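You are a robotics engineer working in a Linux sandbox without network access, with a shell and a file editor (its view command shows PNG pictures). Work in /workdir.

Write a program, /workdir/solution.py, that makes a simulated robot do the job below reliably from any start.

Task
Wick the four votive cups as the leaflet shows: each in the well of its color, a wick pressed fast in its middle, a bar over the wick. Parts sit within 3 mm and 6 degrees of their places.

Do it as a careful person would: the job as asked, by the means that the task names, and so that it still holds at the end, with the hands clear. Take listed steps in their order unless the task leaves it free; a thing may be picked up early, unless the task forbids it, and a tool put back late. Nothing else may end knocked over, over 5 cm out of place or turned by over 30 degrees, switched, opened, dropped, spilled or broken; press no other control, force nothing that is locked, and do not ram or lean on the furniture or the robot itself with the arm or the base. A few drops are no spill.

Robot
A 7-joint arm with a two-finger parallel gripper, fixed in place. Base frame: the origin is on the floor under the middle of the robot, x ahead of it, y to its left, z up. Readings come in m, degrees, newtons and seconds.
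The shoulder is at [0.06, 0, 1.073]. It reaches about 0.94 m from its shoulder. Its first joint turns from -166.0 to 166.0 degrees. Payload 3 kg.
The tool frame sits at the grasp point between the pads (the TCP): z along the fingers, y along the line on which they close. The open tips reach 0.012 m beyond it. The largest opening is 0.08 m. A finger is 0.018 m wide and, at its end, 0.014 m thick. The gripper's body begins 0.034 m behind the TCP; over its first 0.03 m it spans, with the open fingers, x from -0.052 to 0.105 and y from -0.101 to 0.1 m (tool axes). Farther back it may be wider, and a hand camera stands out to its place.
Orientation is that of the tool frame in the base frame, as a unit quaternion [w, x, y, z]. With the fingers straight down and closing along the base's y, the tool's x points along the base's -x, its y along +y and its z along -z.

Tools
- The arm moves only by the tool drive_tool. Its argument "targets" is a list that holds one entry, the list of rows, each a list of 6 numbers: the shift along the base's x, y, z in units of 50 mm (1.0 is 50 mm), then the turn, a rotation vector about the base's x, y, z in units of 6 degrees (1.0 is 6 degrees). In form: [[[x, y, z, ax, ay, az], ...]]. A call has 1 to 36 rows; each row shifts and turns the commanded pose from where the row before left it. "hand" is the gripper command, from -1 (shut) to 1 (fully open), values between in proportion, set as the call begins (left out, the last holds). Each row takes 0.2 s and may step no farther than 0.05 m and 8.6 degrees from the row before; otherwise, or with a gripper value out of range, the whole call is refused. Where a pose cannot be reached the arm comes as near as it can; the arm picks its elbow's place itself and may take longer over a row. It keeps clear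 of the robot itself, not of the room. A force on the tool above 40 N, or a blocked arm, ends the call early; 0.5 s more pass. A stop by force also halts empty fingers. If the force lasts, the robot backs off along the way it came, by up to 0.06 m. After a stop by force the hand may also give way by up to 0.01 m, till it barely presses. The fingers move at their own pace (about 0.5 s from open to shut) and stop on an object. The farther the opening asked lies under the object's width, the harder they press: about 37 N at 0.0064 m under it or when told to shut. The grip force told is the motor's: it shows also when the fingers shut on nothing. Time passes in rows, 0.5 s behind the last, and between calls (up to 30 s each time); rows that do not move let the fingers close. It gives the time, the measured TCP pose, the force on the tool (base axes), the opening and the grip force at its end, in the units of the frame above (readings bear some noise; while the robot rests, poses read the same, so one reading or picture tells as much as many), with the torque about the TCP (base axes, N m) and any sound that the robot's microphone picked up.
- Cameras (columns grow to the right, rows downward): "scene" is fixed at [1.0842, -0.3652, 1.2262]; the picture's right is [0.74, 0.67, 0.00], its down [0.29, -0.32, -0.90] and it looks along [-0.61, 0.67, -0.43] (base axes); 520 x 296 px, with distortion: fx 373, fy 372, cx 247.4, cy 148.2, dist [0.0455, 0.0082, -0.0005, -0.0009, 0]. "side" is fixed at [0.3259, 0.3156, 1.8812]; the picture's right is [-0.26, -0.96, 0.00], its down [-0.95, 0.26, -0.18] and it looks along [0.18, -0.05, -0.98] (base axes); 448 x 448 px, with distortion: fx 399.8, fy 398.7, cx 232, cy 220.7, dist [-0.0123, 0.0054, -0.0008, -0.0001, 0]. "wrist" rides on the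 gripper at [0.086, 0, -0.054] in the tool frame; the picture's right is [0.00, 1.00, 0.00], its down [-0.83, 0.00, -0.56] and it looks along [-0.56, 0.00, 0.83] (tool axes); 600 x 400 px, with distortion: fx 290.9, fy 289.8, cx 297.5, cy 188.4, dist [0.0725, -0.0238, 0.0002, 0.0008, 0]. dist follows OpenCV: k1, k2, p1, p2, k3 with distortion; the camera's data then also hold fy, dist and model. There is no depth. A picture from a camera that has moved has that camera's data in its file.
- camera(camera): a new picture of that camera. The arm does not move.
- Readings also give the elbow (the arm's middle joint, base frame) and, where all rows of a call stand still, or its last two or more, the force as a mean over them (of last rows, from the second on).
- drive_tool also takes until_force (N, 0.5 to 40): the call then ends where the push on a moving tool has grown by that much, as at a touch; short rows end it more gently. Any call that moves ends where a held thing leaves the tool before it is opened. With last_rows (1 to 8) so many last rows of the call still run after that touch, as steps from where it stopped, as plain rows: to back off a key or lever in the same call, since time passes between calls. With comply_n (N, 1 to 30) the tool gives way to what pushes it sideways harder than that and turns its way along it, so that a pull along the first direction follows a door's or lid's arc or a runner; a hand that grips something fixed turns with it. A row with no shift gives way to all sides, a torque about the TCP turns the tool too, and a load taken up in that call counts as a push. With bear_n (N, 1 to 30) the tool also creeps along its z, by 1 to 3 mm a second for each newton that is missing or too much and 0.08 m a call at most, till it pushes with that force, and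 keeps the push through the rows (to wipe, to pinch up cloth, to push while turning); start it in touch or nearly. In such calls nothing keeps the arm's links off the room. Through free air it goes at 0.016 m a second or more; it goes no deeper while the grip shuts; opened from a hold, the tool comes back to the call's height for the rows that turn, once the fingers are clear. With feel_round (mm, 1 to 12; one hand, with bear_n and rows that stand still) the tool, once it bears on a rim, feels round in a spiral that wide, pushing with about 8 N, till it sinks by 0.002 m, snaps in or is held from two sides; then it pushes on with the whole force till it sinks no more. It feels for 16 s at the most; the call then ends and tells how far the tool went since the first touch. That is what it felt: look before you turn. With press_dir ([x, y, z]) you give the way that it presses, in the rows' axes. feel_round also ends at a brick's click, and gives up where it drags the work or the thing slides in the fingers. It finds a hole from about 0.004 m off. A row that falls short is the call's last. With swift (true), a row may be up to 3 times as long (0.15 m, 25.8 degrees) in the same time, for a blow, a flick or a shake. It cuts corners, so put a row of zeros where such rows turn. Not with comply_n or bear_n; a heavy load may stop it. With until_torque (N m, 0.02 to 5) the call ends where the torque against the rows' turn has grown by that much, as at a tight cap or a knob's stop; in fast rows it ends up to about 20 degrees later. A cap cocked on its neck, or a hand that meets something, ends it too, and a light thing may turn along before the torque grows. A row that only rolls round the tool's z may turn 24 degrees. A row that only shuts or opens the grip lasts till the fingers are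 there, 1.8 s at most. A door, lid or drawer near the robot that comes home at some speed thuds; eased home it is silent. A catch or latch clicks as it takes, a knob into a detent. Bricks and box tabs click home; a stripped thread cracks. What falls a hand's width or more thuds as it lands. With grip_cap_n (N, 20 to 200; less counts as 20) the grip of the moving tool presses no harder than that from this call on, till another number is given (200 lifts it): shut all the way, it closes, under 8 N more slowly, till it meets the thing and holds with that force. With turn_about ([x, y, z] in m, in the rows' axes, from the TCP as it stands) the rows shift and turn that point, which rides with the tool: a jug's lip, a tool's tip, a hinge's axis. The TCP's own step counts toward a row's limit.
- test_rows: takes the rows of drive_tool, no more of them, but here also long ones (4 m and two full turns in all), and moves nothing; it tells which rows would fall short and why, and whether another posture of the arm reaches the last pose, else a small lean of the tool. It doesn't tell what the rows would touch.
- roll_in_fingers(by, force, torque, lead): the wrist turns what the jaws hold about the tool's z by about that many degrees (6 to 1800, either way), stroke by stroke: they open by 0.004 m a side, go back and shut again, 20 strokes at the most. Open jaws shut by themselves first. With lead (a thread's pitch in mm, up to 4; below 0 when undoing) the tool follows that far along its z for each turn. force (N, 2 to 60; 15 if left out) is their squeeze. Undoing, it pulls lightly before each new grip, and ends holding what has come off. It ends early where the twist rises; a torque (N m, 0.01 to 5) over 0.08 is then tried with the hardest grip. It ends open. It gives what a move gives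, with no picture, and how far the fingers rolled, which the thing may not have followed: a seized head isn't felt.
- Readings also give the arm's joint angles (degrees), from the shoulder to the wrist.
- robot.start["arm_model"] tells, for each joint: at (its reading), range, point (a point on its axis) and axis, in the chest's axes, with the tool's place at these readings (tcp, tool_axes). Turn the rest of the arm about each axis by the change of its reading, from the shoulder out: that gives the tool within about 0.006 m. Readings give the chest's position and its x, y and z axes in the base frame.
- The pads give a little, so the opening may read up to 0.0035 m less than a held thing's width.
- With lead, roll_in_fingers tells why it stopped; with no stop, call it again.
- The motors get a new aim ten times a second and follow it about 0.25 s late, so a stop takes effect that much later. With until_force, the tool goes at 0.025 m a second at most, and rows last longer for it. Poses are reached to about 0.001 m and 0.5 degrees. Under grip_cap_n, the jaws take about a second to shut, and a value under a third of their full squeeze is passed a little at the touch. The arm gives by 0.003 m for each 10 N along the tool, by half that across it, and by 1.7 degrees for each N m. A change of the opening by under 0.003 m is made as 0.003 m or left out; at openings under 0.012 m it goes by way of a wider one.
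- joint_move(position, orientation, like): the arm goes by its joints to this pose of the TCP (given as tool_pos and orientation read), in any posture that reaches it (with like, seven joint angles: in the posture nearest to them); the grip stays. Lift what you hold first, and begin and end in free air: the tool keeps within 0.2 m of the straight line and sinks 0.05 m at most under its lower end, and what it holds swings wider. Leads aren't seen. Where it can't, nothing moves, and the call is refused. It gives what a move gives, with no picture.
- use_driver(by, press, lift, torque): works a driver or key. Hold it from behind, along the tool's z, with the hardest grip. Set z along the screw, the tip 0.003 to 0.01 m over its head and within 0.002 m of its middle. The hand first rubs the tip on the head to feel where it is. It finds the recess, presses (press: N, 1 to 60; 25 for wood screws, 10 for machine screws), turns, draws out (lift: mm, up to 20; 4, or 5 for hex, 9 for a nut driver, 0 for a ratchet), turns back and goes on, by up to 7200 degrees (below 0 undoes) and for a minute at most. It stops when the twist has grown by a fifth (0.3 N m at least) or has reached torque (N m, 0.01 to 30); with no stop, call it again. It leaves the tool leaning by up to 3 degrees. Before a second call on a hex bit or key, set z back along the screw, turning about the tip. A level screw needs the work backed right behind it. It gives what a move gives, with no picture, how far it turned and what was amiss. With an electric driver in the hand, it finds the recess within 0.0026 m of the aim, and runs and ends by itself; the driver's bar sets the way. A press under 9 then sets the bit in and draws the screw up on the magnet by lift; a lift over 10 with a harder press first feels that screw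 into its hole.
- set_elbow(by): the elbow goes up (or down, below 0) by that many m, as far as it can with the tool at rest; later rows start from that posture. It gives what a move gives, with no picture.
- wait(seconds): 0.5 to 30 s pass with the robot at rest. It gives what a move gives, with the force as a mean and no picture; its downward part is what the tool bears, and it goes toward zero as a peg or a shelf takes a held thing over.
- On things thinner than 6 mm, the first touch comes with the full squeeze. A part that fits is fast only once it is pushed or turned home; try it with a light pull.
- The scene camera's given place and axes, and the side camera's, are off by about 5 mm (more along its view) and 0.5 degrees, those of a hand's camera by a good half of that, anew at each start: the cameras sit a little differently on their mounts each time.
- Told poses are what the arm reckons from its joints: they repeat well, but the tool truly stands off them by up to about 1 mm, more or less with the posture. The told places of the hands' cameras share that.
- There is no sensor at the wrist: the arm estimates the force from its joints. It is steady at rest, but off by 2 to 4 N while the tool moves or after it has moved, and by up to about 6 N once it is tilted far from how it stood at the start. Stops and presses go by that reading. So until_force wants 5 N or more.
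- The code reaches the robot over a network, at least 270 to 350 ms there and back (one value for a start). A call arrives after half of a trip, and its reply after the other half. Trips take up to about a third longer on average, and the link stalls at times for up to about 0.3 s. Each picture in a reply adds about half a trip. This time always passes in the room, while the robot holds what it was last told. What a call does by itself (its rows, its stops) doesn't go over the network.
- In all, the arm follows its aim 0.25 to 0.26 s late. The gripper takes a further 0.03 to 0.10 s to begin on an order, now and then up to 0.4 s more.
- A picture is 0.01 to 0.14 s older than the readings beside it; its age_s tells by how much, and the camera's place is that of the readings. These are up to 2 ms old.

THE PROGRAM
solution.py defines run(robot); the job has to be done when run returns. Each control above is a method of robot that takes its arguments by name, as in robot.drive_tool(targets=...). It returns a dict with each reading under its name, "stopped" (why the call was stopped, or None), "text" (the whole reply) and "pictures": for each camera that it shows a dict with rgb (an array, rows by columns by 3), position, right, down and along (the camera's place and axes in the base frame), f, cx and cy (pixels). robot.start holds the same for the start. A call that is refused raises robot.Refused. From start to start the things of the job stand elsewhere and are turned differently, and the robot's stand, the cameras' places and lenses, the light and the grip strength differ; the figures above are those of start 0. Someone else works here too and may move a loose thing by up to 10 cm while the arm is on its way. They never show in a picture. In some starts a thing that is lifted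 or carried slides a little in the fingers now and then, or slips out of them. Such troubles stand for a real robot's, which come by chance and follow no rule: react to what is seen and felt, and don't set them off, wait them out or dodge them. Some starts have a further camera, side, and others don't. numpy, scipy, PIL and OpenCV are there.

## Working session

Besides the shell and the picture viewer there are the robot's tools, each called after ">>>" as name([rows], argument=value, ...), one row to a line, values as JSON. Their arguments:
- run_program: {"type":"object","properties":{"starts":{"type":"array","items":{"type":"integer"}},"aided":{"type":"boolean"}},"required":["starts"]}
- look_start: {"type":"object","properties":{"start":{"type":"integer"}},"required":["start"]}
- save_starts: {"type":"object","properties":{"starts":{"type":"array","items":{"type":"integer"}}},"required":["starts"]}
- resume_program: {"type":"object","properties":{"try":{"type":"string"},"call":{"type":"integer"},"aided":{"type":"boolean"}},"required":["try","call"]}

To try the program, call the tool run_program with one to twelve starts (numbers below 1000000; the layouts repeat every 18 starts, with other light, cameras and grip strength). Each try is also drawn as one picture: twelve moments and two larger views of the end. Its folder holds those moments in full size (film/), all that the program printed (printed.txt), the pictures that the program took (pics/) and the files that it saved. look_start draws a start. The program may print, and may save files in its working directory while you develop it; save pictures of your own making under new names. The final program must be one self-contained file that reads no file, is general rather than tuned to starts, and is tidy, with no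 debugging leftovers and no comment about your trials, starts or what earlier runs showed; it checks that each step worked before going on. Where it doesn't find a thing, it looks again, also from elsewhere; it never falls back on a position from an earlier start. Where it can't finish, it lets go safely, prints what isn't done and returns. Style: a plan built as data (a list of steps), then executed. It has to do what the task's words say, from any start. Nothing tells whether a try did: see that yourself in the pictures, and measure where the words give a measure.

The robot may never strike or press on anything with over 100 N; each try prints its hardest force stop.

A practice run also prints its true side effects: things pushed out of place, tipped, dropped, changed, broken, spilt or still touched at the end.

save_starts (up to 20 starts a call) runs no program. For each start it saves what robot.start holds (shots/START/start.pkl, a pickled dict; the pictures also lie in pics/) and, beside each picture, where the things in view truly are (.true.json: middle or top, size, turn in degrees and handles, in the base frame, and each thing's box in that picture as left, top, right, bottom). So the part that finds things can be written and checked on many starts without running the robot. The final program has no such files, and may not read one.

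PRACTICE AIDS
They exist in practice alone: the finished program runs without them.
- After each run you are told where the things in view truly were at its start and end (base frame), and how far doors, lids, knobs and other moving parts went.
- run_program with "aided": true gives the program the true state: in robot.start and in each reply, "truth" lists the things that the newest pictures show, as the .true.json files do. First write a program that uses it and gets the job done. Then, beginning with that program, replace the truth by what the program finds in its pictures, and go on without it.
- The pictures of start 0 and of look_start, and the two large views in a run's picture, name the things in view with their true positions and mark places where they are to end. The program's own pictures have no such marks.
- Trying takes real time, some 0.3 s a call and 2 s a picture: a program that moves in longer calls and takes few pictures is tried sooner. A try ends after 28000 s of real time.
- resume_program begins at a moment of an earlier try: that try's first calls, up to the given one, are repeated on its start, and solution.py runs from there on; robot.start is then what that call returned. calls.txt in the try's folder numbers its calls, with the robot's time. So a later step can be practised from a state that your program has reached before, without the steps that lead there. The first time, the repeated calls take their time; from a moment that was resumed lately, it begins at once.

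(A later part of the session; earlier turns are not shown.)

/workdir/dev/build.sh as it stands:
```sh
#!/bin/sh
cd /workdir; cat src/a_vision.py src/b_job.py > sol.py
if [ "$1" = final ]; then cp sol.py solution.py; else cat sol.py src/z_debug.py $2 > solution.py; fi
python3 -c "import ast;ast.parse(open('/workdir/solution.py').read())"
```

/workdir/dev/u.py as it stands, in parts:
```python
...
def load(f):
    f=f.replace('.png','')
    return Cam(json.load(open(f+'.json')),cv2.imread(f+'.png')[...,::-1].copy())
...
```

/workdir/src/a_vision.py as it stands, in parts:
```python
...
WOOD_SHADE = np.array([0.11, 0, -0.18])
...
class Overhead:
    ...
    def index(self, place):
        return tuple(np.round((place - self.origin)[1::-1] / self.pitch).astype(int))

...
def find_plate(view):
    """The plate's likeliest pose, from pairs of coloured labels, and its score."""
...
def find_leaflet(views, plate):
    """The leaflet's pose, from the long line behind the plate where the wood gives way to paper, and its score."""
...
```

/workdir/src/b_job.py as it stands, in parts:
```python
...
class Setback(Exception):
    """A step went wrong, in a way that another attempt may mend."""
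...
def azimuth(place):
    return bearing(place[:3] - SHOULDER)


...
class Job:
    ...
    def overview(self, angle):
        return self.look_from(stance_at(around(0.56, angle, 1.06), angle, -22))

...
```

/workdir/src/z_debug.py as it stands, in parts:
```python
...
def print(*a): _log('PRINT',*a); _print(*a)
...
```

```bash
cd /workdir && sed -n 1320,1763p solution.py
```

```text
            part.pose[[0, 1, 3]], part.seen_from = pose[[0, 1, 3]], float(np.linalg.norm(pose[:3] - view.place))
        return quality > GOOD_FIT

    def approach(self, part, grip):
        """Bring the open fingers round the part, looking on the way. Tells whether it is between them."""
        self.travel(backed_off(grip.stance(part), LOOK_DISTANCE), grip.opening)
        view = self.look()
        self.take_stock(view)
        if part not in self.loose:
            return False
        if not self.confirm(part, view):
            part.misses, part.doubtful = part.misses + 1, self.upset
            if part.misses > 3:
                self.loose.remove(part)
            return False
        part.misses, part.score = 0, max(part.score, 0.8)
        if part.doubtful or way_gap(grip.stance(part), grip.opening, part, self.obstacles(part)) < LEAST_GAP:
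            return False
        free = self.arm.follow(sweep(self.arm.stance, backed_off(grip.stance(part), LAST_LOOK_DISTANCE), 0.015))
        if free and self.confirm(part, self.look()):
            self.arm.shift(level(backed_off(grip.stance(part), LAST_LOOK_DISTANCE)[:3] - self.arm.place))
            free = self.arm.ease(grip.stance(part)[:3] - self.arm.place)
            leeway = 0.0025 if part.standing and grip.apt else 0.006
            if free and self.confirm(part, self.look()) and apart(grip.stance(part), self.arm.place) < leeway:
                return True
        if not free:
            self.shunned.append(grip.stance(part))
        part.doubtful = not part.standing
        self.back_away(grip.stance(part))
        return False

    def back_away(self, stance):
        fingers = tool_axes(stance)[:, 2]
        self.arm.shift(((stance[:3] - self.arm.place) @ fingers - LOOK_DISTANCE) * fingers, 0.015)

    def pick_up(self, part, grip):
        """Close on the part and lift it. Tells whether it is held."""
        self.arm.grip(0)
        if not grip.width / 4 < self.arm.opening < grip.width + 0.003:
            self.arm.grip(grip.opening)
            self.back_away(grip.stance(part))
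            return False
        self.loose.remove(part)
        self.held, self.held_grip = part, grip
        self.arm.shift(0.02 * UP, 0.007, rest=0)
        self.check_hold()
        return True

    def free_spot(self):
        """The stance that sets the held part down where it is easy to take again, and the part as it rests there."""
        part, grip, obstacles = self.held, self.held_grip, self.obstacles()
        table = Delaunay(np.r_[self.table_marks, self.plate.surface()][:, :2])
        spots = np.array([around(radius, angle, 0)
                          for radius in np.arange(0.45, 0.73, 0.03) for angle in range(-30, 131, 3)])
        spots = [spot for spot in spots[table.find_simplex(spots[:, :2]) >= 0]
                 if np.linalg.norm(obstacles[:, :2] - spot[:2], axis=1).min() > 0.06]
        efforts = [apart(spot, part.pose) + 3 * min(apart(spot, mark) for mark in self.table_marks) for spot in spots]
        choices = sorted(itertools.product(range(len(spots)), range(-150, 181, 30)),
                         key=lambda choice: efforts[choice[0]] + abs(choice[1]) / 300)
        for (margin, sideways), (number, twist) in itertools.product(((0.03, 22), (EASY_GAP, 90)), choices):
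            spot = spots[number]
            stance, laid = grip.release(part, spot, part.pose[3] + azimuth(spot) - azimuth(part.pose) + twist)
            if abs(stance[4] * unit(stance[3] - azimuth(spot))[1]) > sideways:  # that would swing the elbow far out
                continue
            stance[2] += max(LEAST_GAP + 0.001 - headroom(stance), 0)
            unhindered = min(margin, clearance(stance, None, laid.surface()) - 0.001)
            if way_gap(stance, grip.opening, laid, obstacles) >= max(unhindered, LEAST_GAP) \
                    and not any(alike(stance, other) for other in self.shunned) \
                    and best_grip(laid, obstacles, apt_only=True)[1] < (90 if laid.lean else 6):
                return stance, laid
        return grip.stance(part), part

    def set_down(self):
        """Put the held part on a free place of the table, or else back where it was, and leave it there."""
        stance, laid = self.free_spot()
        self.travel(raised(stance, stance[2] + 0.02))
        self.arm.ease(stance[:3] + 0.001 * UP - self.arm.place)
        self.held = None
        self.arm.grip(self.held_grip.opening)
        self.back_away(stance)
        self.loose.append(laid)

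    def fetch(self, kind, colour=None):
        """End up holding such a part, ready to be placed."""
        for _ in range(12):
            if self.ready() and (self.held.kind, self.held.colour) == (kind, colour):
                return
            if self.held:
                self.set_down()
            part, grip = self.choose(kind, colour)
            if self.approach(part, grip):
                self.pick_up(part, grip)
        raise Setback(f"no {kind} could be picked up")

    # Working over a well

    def station(self, colour, z):
        """The hand's stance over a well, with its fingers closing along the plate."""
        well = self.well(colour)
        stances = [stance_at([*well[:2], 0.815], heading_at(well, self.plate.pose[3] + side)) for side in (-90, 90)]
        best = min(stances, key=lambda stance: abs(stance[3] - azimuth(well)) + 1000 * (not reachable(stance))
                   + 10000 * max(0.025 - clearance(stance, 0.03, self.leaflet.surface()), 0))
        return raised(best, z)

    def bring(self, colour, z):
        """Carry the held part to its well from beside the plate, not over the other cups."""
        across = unit(self.plate.pose[3] + 90)
        side = np.sign((self.arm.place - self.plate.pose[:3]) @ across)
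        beside = self.station(colour, z) + np.r_[(0.1 * side - WELL_ASIDE) * across, 0, 0]
        if apart(self.arm.place, self.well(colour)) > 0.12 and reachable(beside) \
                and clearance(beside, 0.03, self.leaflet.surface()) > 0.035:
            self.travel(beside)
        self.hover(colour, z)

    def hover(self, colour, z):
        """Go over a well and make sure of the plate; gives the view from there."""
        for _ in range(3):
            view = self.look_from(self.station(colour, z))
            if not self.track_plate(view.without(*self.hidden())):
                self.find_plate_again()
            elif apart(self.well(colour), self.arm.place) < 0.004:
                return view
        raise Setback("the plate does not stay put")

    def measure_held(self, view):
        """Where the held part truly is; it may have slid or swung in the fingers."""
        kind = self.held.kind
        shape, spread, search, leans = HELD[kind]
        guesses = [self.held_pose() + [0, 0, 0, 0, 0, lean] for lean in leans]
        pose, quality = measure(shape, view, guesses, spread, search)
        swing = wick_swing(view, self.arm.stance) if kind == "wick" else 0
        if abs(swing) > MOST_SWING:
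            self.held_grip = replace(self.held_grip, tilt=swing, apt=False)
        if quality < GOOD_FIT or not self.ready():
            self.arm.rise(CRUISE)
            self.check_hold()
            self.set_down()
            raise Setback(f"the {kind} does not sit right in the fingers")
        return pose

    def without_bar(self, colour, view):
        return view.without(*[part.surface() for part in self.placed[colour].values() if part.kind == "bar"])

    def measure_rim(self, colour, view):
        pose, quality = measure("rim", self.without_bar(colour, view), self.seat("cup", colour), STANDING["cup"],
                                (0.003, 0.003, 0))
        if quality < GOOD_FIT:
            self.proven -= {("cup", colour), ("wick", colour)}
            raise Setback(f"the {colour} cup does not show in its well")
        return pose

    def close_in(self, miss, tolerance):
        """Shift by a level miss unless it is within the tolerance. Tells whether it was."""
        if np.linalg.norm(level(miss)) >= tolerance:
            self.arm.shift(level(miss) * (0.8 if np.linalg.norm(level(miss)) < 0.0015 else 1), 0.004)
        return np.linalg.norm(level(miss)) < tolerance

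    def line_up(self, miss_in, slack=0.0):
        """Get the held part upright and over its aim; miss_in(view, held pose) tells what is left to go."""
        for tolerance in NEAR_ENOUGH + slack:
            view = self.look()
            pose = self.measure_held(view)
            righting = np.degrees(np.cross(axes_of(pose)[:, 2], UP))
            if self.held.kind != "wick" and np.linalg.norm(righting) > 1.3:
                self.arm.drive([(np.zeros(3), righting)])
            elif self.close_in(miss_in(view.without(carry(SURFACES[self.held.kind], pose)), pose), tolerance):
                break
        return pose

    def let_go(self, colour):
        part, self.held = self.held, None
        self.arm.grip(RELEASE[part.kind])
        part.pose = self.seat(part.kind, colour)
        self.placed[colour][part.kind] = part

    def stand_clear(self):
        self.arm.shift(0.03 * UP, 0.006, rest=0)

    def side_views(self, colour):
        """Two views of a cup, from either side along the plate."""
        station, views = self.station(colour, 0.872), []
        for side in (-1, 1):
            self.arm.shift(station[:3] + side * 0.04 * unit(station[3] + 90) - self.arm.place, 0.02)
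            views.append(self.look().without(*self.hidden()))
        return views

    def check_seat(self, kind, colour):
        """Make sure that a cup or a bar sits as it should, and give the views; if not, it counts as loose again."""
        if self.held:
            self.set_down()
        for z in (0.885, 0.87):
            view, seat = self.hover(colour, z), self.seat(kind, colour)
            views = self.side_views(colour) if kind == "bar" else [self.without_bar(colour, view)]
            pose, quality = measure(kind, views, seat, SEATED[kind], (0.003, 0.003, 0))
            if quality > SEATED_FIT[kind] and self.sits(kind, colour, pose):
                self.proven.add((kind, colour))
                return views
        part = self.unplace(kind, colour)
        guesses = [seat + [0, 0, 0.004, twist, 0, pitch] for twist, pitch in ASKEW[kind]]
        pose, quality = measure(kind, views, guesses, FREE, (0.008, 0.008, 0.003))
        if quality > GOOD_FIT:
            self.loose.append(Part(kind, pose, 1.0, part.colour))
        raise Setback(f"the {kind} does not sit in its place")

    def unplace(self, kind, colour):
        self.lose(kind, self.well(colour))
        self.proven.discard((kind, colour))
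        return self.placed[colour].pop(kind)

    # The steps

    def survey(self):
        """Find the plate, the leaflet and the parts, how the camera truly sits and what colour cast it has."""
        scene = self.arm.robot.start["pictures"]["scene"]
        eye, along = np.array(scene["position"]), np.array(scene["along"])
        middle = azimuth(eye + along * (TABLE - eye[2]) / along[2])
        views, angles = [], []

        def look_round(wanted):
            wanted = [angle for angle in np.clip(wanted, -125, 125) if all(abs(angle - done) > 9 for done in angles)]
            while wanted:
                angle = min(wanted[0], wanted[-1], key=lambda end: abs(end - azimuth(self.arm.place)))
                wanted = [other for other in wanted if abs(other - angle) > 9]
                views.append(self.overview(angle))
                angles.append(angle)

        self.cast = self.cast + self.overview(middle).wood - WOOD_SHADE
        for width in (20, 50, 110):
            look_round(middle + np.arange(-width, width + 1, 20))
            plate, score = max(map(find_plate, views), key=lambda found: found[1])
            if score > 0.45:
                break
        else:
            raise Setback("the plate is not to be seen")
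        look_round(azimuth(plate) + np.arange(-45, 46, 18))
        leaflet, score = find_leaflet(views, plate)
        if score < 0.5:
            raise Setback("the leaflet is not to be seen")
        self.plate, self.leaflet = Part("plate", plate), Part("leaflet", leaflet)

        views += [self.look_from(self.plate_view(twist)) for twist in (175, 90, 0, -90)]
        whole = [view for view in views if view.shows(posed(PLATE_EDGES, plate)[0]).mean() > 0.5]
        self.mount, self.plate.pose, quality = calibrate(whole, plate)
        for view in views:
            view.remount(self.mount)
        self.slots = read_labels(views, self.plate.pose)
        if quality < 0.7 or len(self.slots) < len(COLOURS):
            raise Setback("the plate's wells and labels cannot be made out")
        self.leaflet.pose, _ = fit(lambda pose: [(view, posed(LEAFLET_EDGES, pose), 0) for view in views], leaflet,
                                   [0.006, 0.006, 0, 1, 0, 0], (7, 5, 4, 3, 2, 2))
        self.leaflet.pose[:3] -= 0.004 * unit(leaflet[3] + 90)
        for view in views:
            self.take_stock(view)
        if self.missing():
            self.search(self.missing(), self.arm.place)
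        self.table_marks = np.array([part.pose[:3] for part in self.loose if part.score > 0.75])

    def plate_view(self, twist):
        """A stance that shows the plate to a hand turned by so much from straight out."""
        outward = azimuth(self.plate.pose)
        for inward in np.arange(0.04, 0.3, 0.02):
            for tilt in (-34, -20, -10, 0) if twist > 135 else (-20, -10, 0):
                stance = raised(facing(self.plate.pose[:3] - inward * unit(outward), 0.26, outward + twist, tilt), 0.93)
                if reachable(stance) and clearance(stance, 0.08, self.leaflet.surface()) > 0.04:
                    return stance
        raise Setback("there is no room to look at the plate")

    def seat_cup(self, colour):
        def miss_in(view, cup):
            self.track_plate(view)
            return self.well(colour) - carry([0, 0, -CUP_HEIGHT], cup)

        if "cup" not in self.placed[colour]:
            self.fetch("cup", colour)
            self.bring(colour, 0.865)
            self.arm.shift(self.well(colour) + (0.014 + CUP_HEIGHT + GRIP_HEIGHT["cup"]) * UP - self.arm.place, 0.015)
            self.check_hold()
            cup = self.line_up(miss_in, 0.0002)
            seated = self.arm.place[2] + SEATED_RIM - cup[2]
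            self.arm.ease((seated - 0.001 - self.arm.place[2]) * UP)
            if self.arm.place[2] > seated + 0.003:
                self.arm.feel_in(10, 4)
            self.check_hold()
            if self.arm.place[2] > seated + 0.003:
                raise Setback("the cup does not go into its well")
            self.let_go(colour)
            self.stand_clear()
        self.check_seat("cup", colour)

    def fix_wick(self, colour):
        if ("cup", colour) not in self.proven:
            self.seat_cup(colour)
        if "wick" not in self.placed[colour]:
            self.fetch("wick")
            self.bring(colour, 0.89)
            wick = self.line_up(lambda view, wick: self.measure_rim(colour, view)[:3] - wick[:3], 0.0002)
            self.arm.shift((IN_PLACE["wick"] + 0.016 - wick[2]) * UP, 0.01)
            self.arm.ease(-0.013 * UP)
            self.let_go(colour)
            self.stand_clear()
        if not any(self.make_fast(colour, depths) for depths in PRESSES):
            raise Setback("the wick does not stand a light pull")
        self.proven.add(("wick", colour))

    def make_fast(self, colour, depths):
        """Hold the standing wick by its very tip and press it down again and again. Tells whether it got fast."""
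        if self.held:
            self.set_down()
        self.hover(colour, 0.885)
        offset = self.wick_offset(colour, self.side_views(colour))
        self.arm.shift(self.station(colour, 0.86)[:3] - self.arm.place, 0.02, opening=RELEASE["wick"])
        tip = level(self.measure_rim(colour, self.look())[:3] + offset) + WICK_TIP * UP
        self.arm.shift(tip + PINCH_HEIGHT * UP - self.arm.place, 0.005)
        self.arm.grip(0, 20)
        at_rest, in_hand = self.without_bar(colour, self.look()), level(tip - self.arm.place)
        fast = self.pull(colour, PULL_HEIGHT, at_rest)
        if not fast:
            self.centre_wick(colour, in_hand)
            fast = any(self.press_and_pull(colour, depth, at_rest) for depth in depths)
        self.arm.grip(RELEASE["wick"])
        self.stand_clear()
        return fast

    def rod_in(self, colour):
        """What shows of the wick in this cup."""
        return ROD_END if "bar" in self.placed[colour] else ROD

    def centre_wick(self, colour, in_hand):
        """Bring the wick, which hangs about so far off the hand's middle, over the middle of its cup."""
        for tolerance in NEAR_ENOUGH:
            view, guess = self.look(), pose_at(self.arm.place + in_hand, IN_PLACE["wick"])
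            wick, _ = fit(lambda pose: [(view, posed(self.rod_in(colour), pose), WICK_WIDTH)], guess,
                          [0.001, 0.001, 0, 0, 0, 0], (6, 4, 3, 2, 1.5))
            if self.close_in(self.measure_rim(colour, view)[:3] - wick[:3], tolerance):
                break

    def press_and_pull(self, colour, depth, at_rest):
        """Press the pinched wick so many millimetres deep, then lift it a little. Tells whether the cup came along."""
        if self.arm.opening < WICK_WIDTH / 4:
            raise Setback("the wick is not between the fingers")
        self.arm.creep(2 - PULL_HEIGHT)
        pushes = []
        while sum(push > 1.3 for push in pushes) < depth and len(pushes) < 4 + depth:
            pushes.append(self.arm.creep(-1))
        return self.pull(colour, depth + PULL_HEIGHT, at_rest)

    def pull(self, colour, millimetres, at_rest):
        """Lift the pinched wick. Tells whether its cup has come along since that view was taken."""
        self.arm.creep(millimetres)
        return has_risen(self.measure_rim(colour, at_rest), at_rest, self.look())

    def wick_offset(self, colour, views):
        """Make sure from the side views that the wick stands; gives where its upper end is from the cup's middle."""
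        rims = [self.measure_rim(colour, view) for view in views]

        def model(offset):
            foot = (IN_PLACE["wick"] - SEATED_RIM) * UP
            return [(view, posed(self.rod_in(colour), np.r_[rim[:3] + foot, 0, 0, 0] + offset), WICK_WIDTH)
                    for view, rim in zip(views, rims)]

        offset, quality = fit(model, np.zeros(6), [0.001, 0.001, 0, 0, 1.5, 1.5], (6, 4, 3, 2, 1.5, 1.5))
        if quality < GOOD_FIT:
            if "bar" in self.placed[colour]:
                self.loose.append(self.unplace("bar", colour))
            else:
                self.unplace("wick", colour)
            raise Setback(f"no wick stands upright in the {colour} cup")
        return level(carry([0, 0, WICK_HEIGHT - 0.015], offset))

    def lay_bar(self, colour):
        """Set the bar's funnel on the wick's tip and let it slide down: a bar still held could lever the wick loose."""
        def miss_in(view, bar):
            return self.measure_rim(colour, view)[:3] + offset - carry([0, 0, -0.005], bar)

        if "bar" not in self.placed[colour]:
            self.fetch("bar")
            if ("wick", colour) not in self.proven:
                self.fix_wick(colour)
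                self.fetch("bar")
            self.bring(colour, 0.885)
            offset = self.wick_offset(colour, self.side_views(colour))
            self.arm.shift(self.station(colour, 0.872)[:3] - self.arm.place, 0.02, rest=0)
            self.arm.shift(-0.014 * UP, 0.006)
            self.check_hold()
            bar = self.line_up(miss_in)
            self.arm.shift((WICK_TIP - IN_FUNNEL + BAR_HEIGHT - bar[2]) * UP, 0.003)
            self.check_hold()
            self.let_go(colour)
            self.stand_clear()
        self.wick_offset(colour, self.check_seat("bar", colour))

    def review(self, colour):
        """Make sure that bar, wick and cup still sit as they should."""
        self.lay_bar(colour)
        self.check_seat("cup", colour)

    def withdraw(self):
        if self.held:
            self.set_down()
        self.arm.rise(CRUISE)
        angle = azimuth(self.arm.place)
        self.travel(stance_at(around(0.5, angle, 1.05), angle, -10), 0.08)

    def break_off(self):
        """After a setback: let go of anything that is not being carried, and get clear."""
        if not self.held and self.arm.opening < RELEASE["wick"] / 2:
            self.arm.grip(RELEASE["bar"])
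        self.arm.rise(CRUISE)


# ------------------------------------------------------------------------------------------------------------ the plan

@dataclass
class Step:
    name: str
    action: object
    arguments: tuple = ()
    needs: tuple = ()


PLAN = [
    Step("survey of the table", Job.survey),
    *[Step(f"{c} cup", Job.seat_cup, (c,), ("survey of the table",)) for c in COLOURS],
    *[Step(f"wick in the {c} cup", Job.fix_wick, (c,), (f"{c} cup",)) for c in COLOURS],
    *[Step(f"bar on the {c} cup", Job.lay_bar, (c,), (f"wick in the {c} cup",)) for c in COLOURS],
    *[Step(f"last look at the {c} cup", Job.review, (c,), (f"bar on the {c} cup",)) for c in COLOURS[::-1]],
    Step("withdrawal of the hand", Job.withdraw),
]
ATTEMPTS = 6


def run(robot):
    job, done = Job(robot), set()
    for step in PLAN:
        for _ in range(ATTEMPTS * done.issuperset(step.needs)):
            try:
                step.action(job, *step.arguments)
                done.add(step.name)
                break
            except Exception as setback:  # a refused call or a measurement that breaks down is a setback too
                print(f"{step.name}: {setback}")
                job.break_off()
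    undone = [step.name for step in PLAN if step.name not in done]
    print("Not done: " + ", ".join(undone) if undone else "All four cups are wicked.")
```

```bash
cd /workdir && cat dev/t69.py && (time python3 dev/t69.py > /tmp/t69.txt 2>&1); tail -20 /tmp/t69.txt; wc -l /tmp/t69.txt
```

```text
import sys,glob,json,pickle,numpy as np
sys.path[:0]=['.','dev']; import ds,sol
from sol import *
from multiprocessing import Pool
def one(r):
    d=r['d']; E=[e for e in ds.entries(d) if e['n']<=20]; P=[ds.picture(e['file']) for e in E]; z=np.zeros(6)
    cast=View(P[1],z,E[1]['opening'],np.zeros(3)).wood-WOOD_SHADE
    V=[View(p,z.copy(),e['opening'],cast) for p,e in zip(P,E)]
    c=r['plate']; high=[v for v,e in zip(V,E) if abs(e['tool_pos'][2]-1.06)<0.003]
    fp=[find_plate(v) for v in high]; whole=[bool(v.shows(posed(PLATE_EDGES,c)[0]).mean()>0.8) for v in high]
    ok=[(round(s,2) if q is not None and apart(q,c)<0.02 else -round(s,2)) for q,s in fp]
    plate,score=max(fp[:3],key=lambda f:f[1])
    if score<0.45: plate,_=max(fp,key=lambda f:f[1])
    leaf,ls=find_leaflet(high,plate)
    try: mount=np.array(json.load(open(d+'/mount.json')))
    except Exception: mount,plate,q=calibrate([v for v in V if v.shows(posed(PLATE_EDGES,plate)[0]).mean()>0.5],plate); c=plate; print(d,q,mount,plate)
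    for v in V: v.remount(mount)
    if abs(wrap(plate[3]-c[3]))>10: print(d,'SENSE',plate,c)
    M=[]
    for u,name in zip(SLOTS,COLOURS):
        patch=carry(grid(u+np.linspace(-0.03,0.03,21),LABEL_ASIDE+np.array([-0.007,0.007]),0),c)
        seen=np.concatenate([v.colours(patch)[v.shows(patch)] for v in V]); sh=np.median(seen-seen[:,1:2],0)
        D={n:np.linalg.norm(sh-LABEL_SHADES[n]) for n in COLOURS}; own=D.pop(name); M.append(min(D.values())-own)
    return dict(d=d,ok=ok,whole=whole,score=score,ls=ls,M=M,slots=read_labels(V,c))
if __name__=='__main__':
    with Pool(2) as P: R=P.map(one,pickle.load(open('dev/colours.pkl','rb')))
    pickle.dump(R,open('dev/colours3.pkl','wb')); np.set_printoptions(precision=2,suppress=True)
    pc=lambda a:np.percentile(a,[0,1,5,50,100],axis=0).T
    print('first three',pc([r['score'] for r in R])); print('whole views',pc([o for r in R for o,w in zip(r['ok'],r['whole']) if w])); print('false',min(o for r in R for o in r['ok']))
    print('leaflet',pc([r['ls'] for r in R])); print('label margins\n',pc([r['M'] for r in R])); print('bad slots',[r['d'] for r in R if r['slots']!=dict(zip(COLOURS,SLOTS))])
    for r in R:
        if '313' in r['d'] or '323' in r['d'] or r['score']<0.55 or r['ls']<0.65: print(r['d'],r['ok'],r['whole'],round(r['ls'],2),np.array(r['M']))
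runs/062_start313 0.9230189640691576 [-1.72820009e-05  2.63765385e-03 -3.54331104e-03 -2.47197075e-01
 -2.42244413e-02  1.59874318e-02] [  0.51118801   0.42692849   0.76       -45.24554589   0.
   0.        ]
first three [0.   0.   0.61 0.77 0.87]
whole views [0.   0.07 0.55 0.71 0.87]
false -0.46
leaflet [0.68 0.85 0.89 0.96 1.  ]
label margins
 [[0.12 0.13 0.17 0.23 0.24]
 [0.1  0.14 0.19 0.28 0.28]
 [0.08 0.1  0.14 0.23 0.24]
 [0.22 0.22 0.3  0.43 0.43]]
bad slots []
runs/043_start129 [0.52, 0.46, -0.0, 0.54, 0.29, -0.0] [False, False, False, True, False, False] 0.98 [0.22 0.27 0.23 0.43]
runs/054_start147 [-0.0, -0.0, -0.0, -0.0, -0.0, -0.0, 0.47, 0.72, -0.0, -0.0] [False, False, False, False, False, False, True, True, False, False] 0.99 [0.2  0.28 0.23 0.38]
runs/056_start219 [-0.0, -0.0, -0.0, -0.0, -0.0, -0.0, 0.53, 0.61, -0.0, 0.25] [True, False, False, False, False, False, False, False, True, False] 0.99 [0.21 0.27 0.24 0.43]
runs/059_start255 [-0.0, -0.0, -0.0, -0.0, -0.0, -0.0, -0.0, 0.71, -0.0, -0.0] [False, False, False, False, False, False, True, True, False, False] 0.98 [0.22 0.24 0.22 0.43]
runs/062_start313 [0.49, 0.79, 0.75, 0.32, 0.72, 0.78, 0.74, -0.0, -0.0, -0.0] [False, True, True, False, True, True, True, False, False, False] 0.99 [0.24 0.23 0.21 0.41]
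runs/062_start323 [0.68, 0.38, -0.0, 0.68, 0.45, -0.0] [True, False, False, True, False, False] 0.9 [0.23 0.28 0.17 0.24]
19 /tmp/t69.txt
real	1m41.546s
user	2m54.835s
sys	0m14.057s
```

```bash
cd /workdir && python3 - <<'E'
import pickle,numpy as np
R=pickle.load(open('dev/colours3.pkl','rb'))
print(sorted(round(max(r['ok']),2) for r in R)[:8])
for r in R:
    if min(r['ok'])<-0.25: print(r['d'],r['ok'])
E
cp src/a_vision.py dev/a_vision_v13.py; cp src/b_job.py dev/b_job_v13.py
python3 - <<'E'
p='/workdir/src/b_job.py'; s=open(p).read()
old=s[s.index("        views, angles = [], []\n"):s.index("        leaflet, score = find_leaflet(views, plate)")]
new='''        views, angles, plates = [], [], []

        def look_round(wanted):
            """Look in these directions too. Gives the plate's likeliest pose so far, and its score."""
            wanted = [angle for angle in np.clip(wanted, -125, 125) if all(abs(angle - done) > 9 for done in angles)]
            while wanted:
                angle = min(wanted[0], wanted[-1], key=lambda end: abs(end - azimuth(self.arm.place)))
                wanted = [other for other in wanted if abs(other - angle) > 9]
                views.append(self.overview(angle))
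                angles.append(angle)
                plates.append(find_plate(views[-1]))
            return max(plates, key=lambda found: found[1])

        self.cast = self.cast + self.overview(middle).wood - WOOD_SHADE
        for width in (20, 50, 110):
            plate, score = look_round(middle + np.arange(-width, width + 1, 20))
            if score > 0.45:
                break
        else:
            raise Setback("the plate is not to be seen")
        plate, _ = look_round(azimuth(plate) + np.arange(-45, 46, 18))
'''
open(p,'w').write(s.replace(old,new))
E
sh dev/build.sh final; awk 'length>120' solution.py | wc -l; python3 -m pyflakes solution.py 2>&1 | head
```

```text
[0.54, 0.58, 0.6, 0.61, 0.62, 0.63, 0.64, 0.65]
runs/052_start165 [0.47, 0.64, 0.37, -0.0, -0.46, -0.0]
0
python3.13: No module named pyflakes
```

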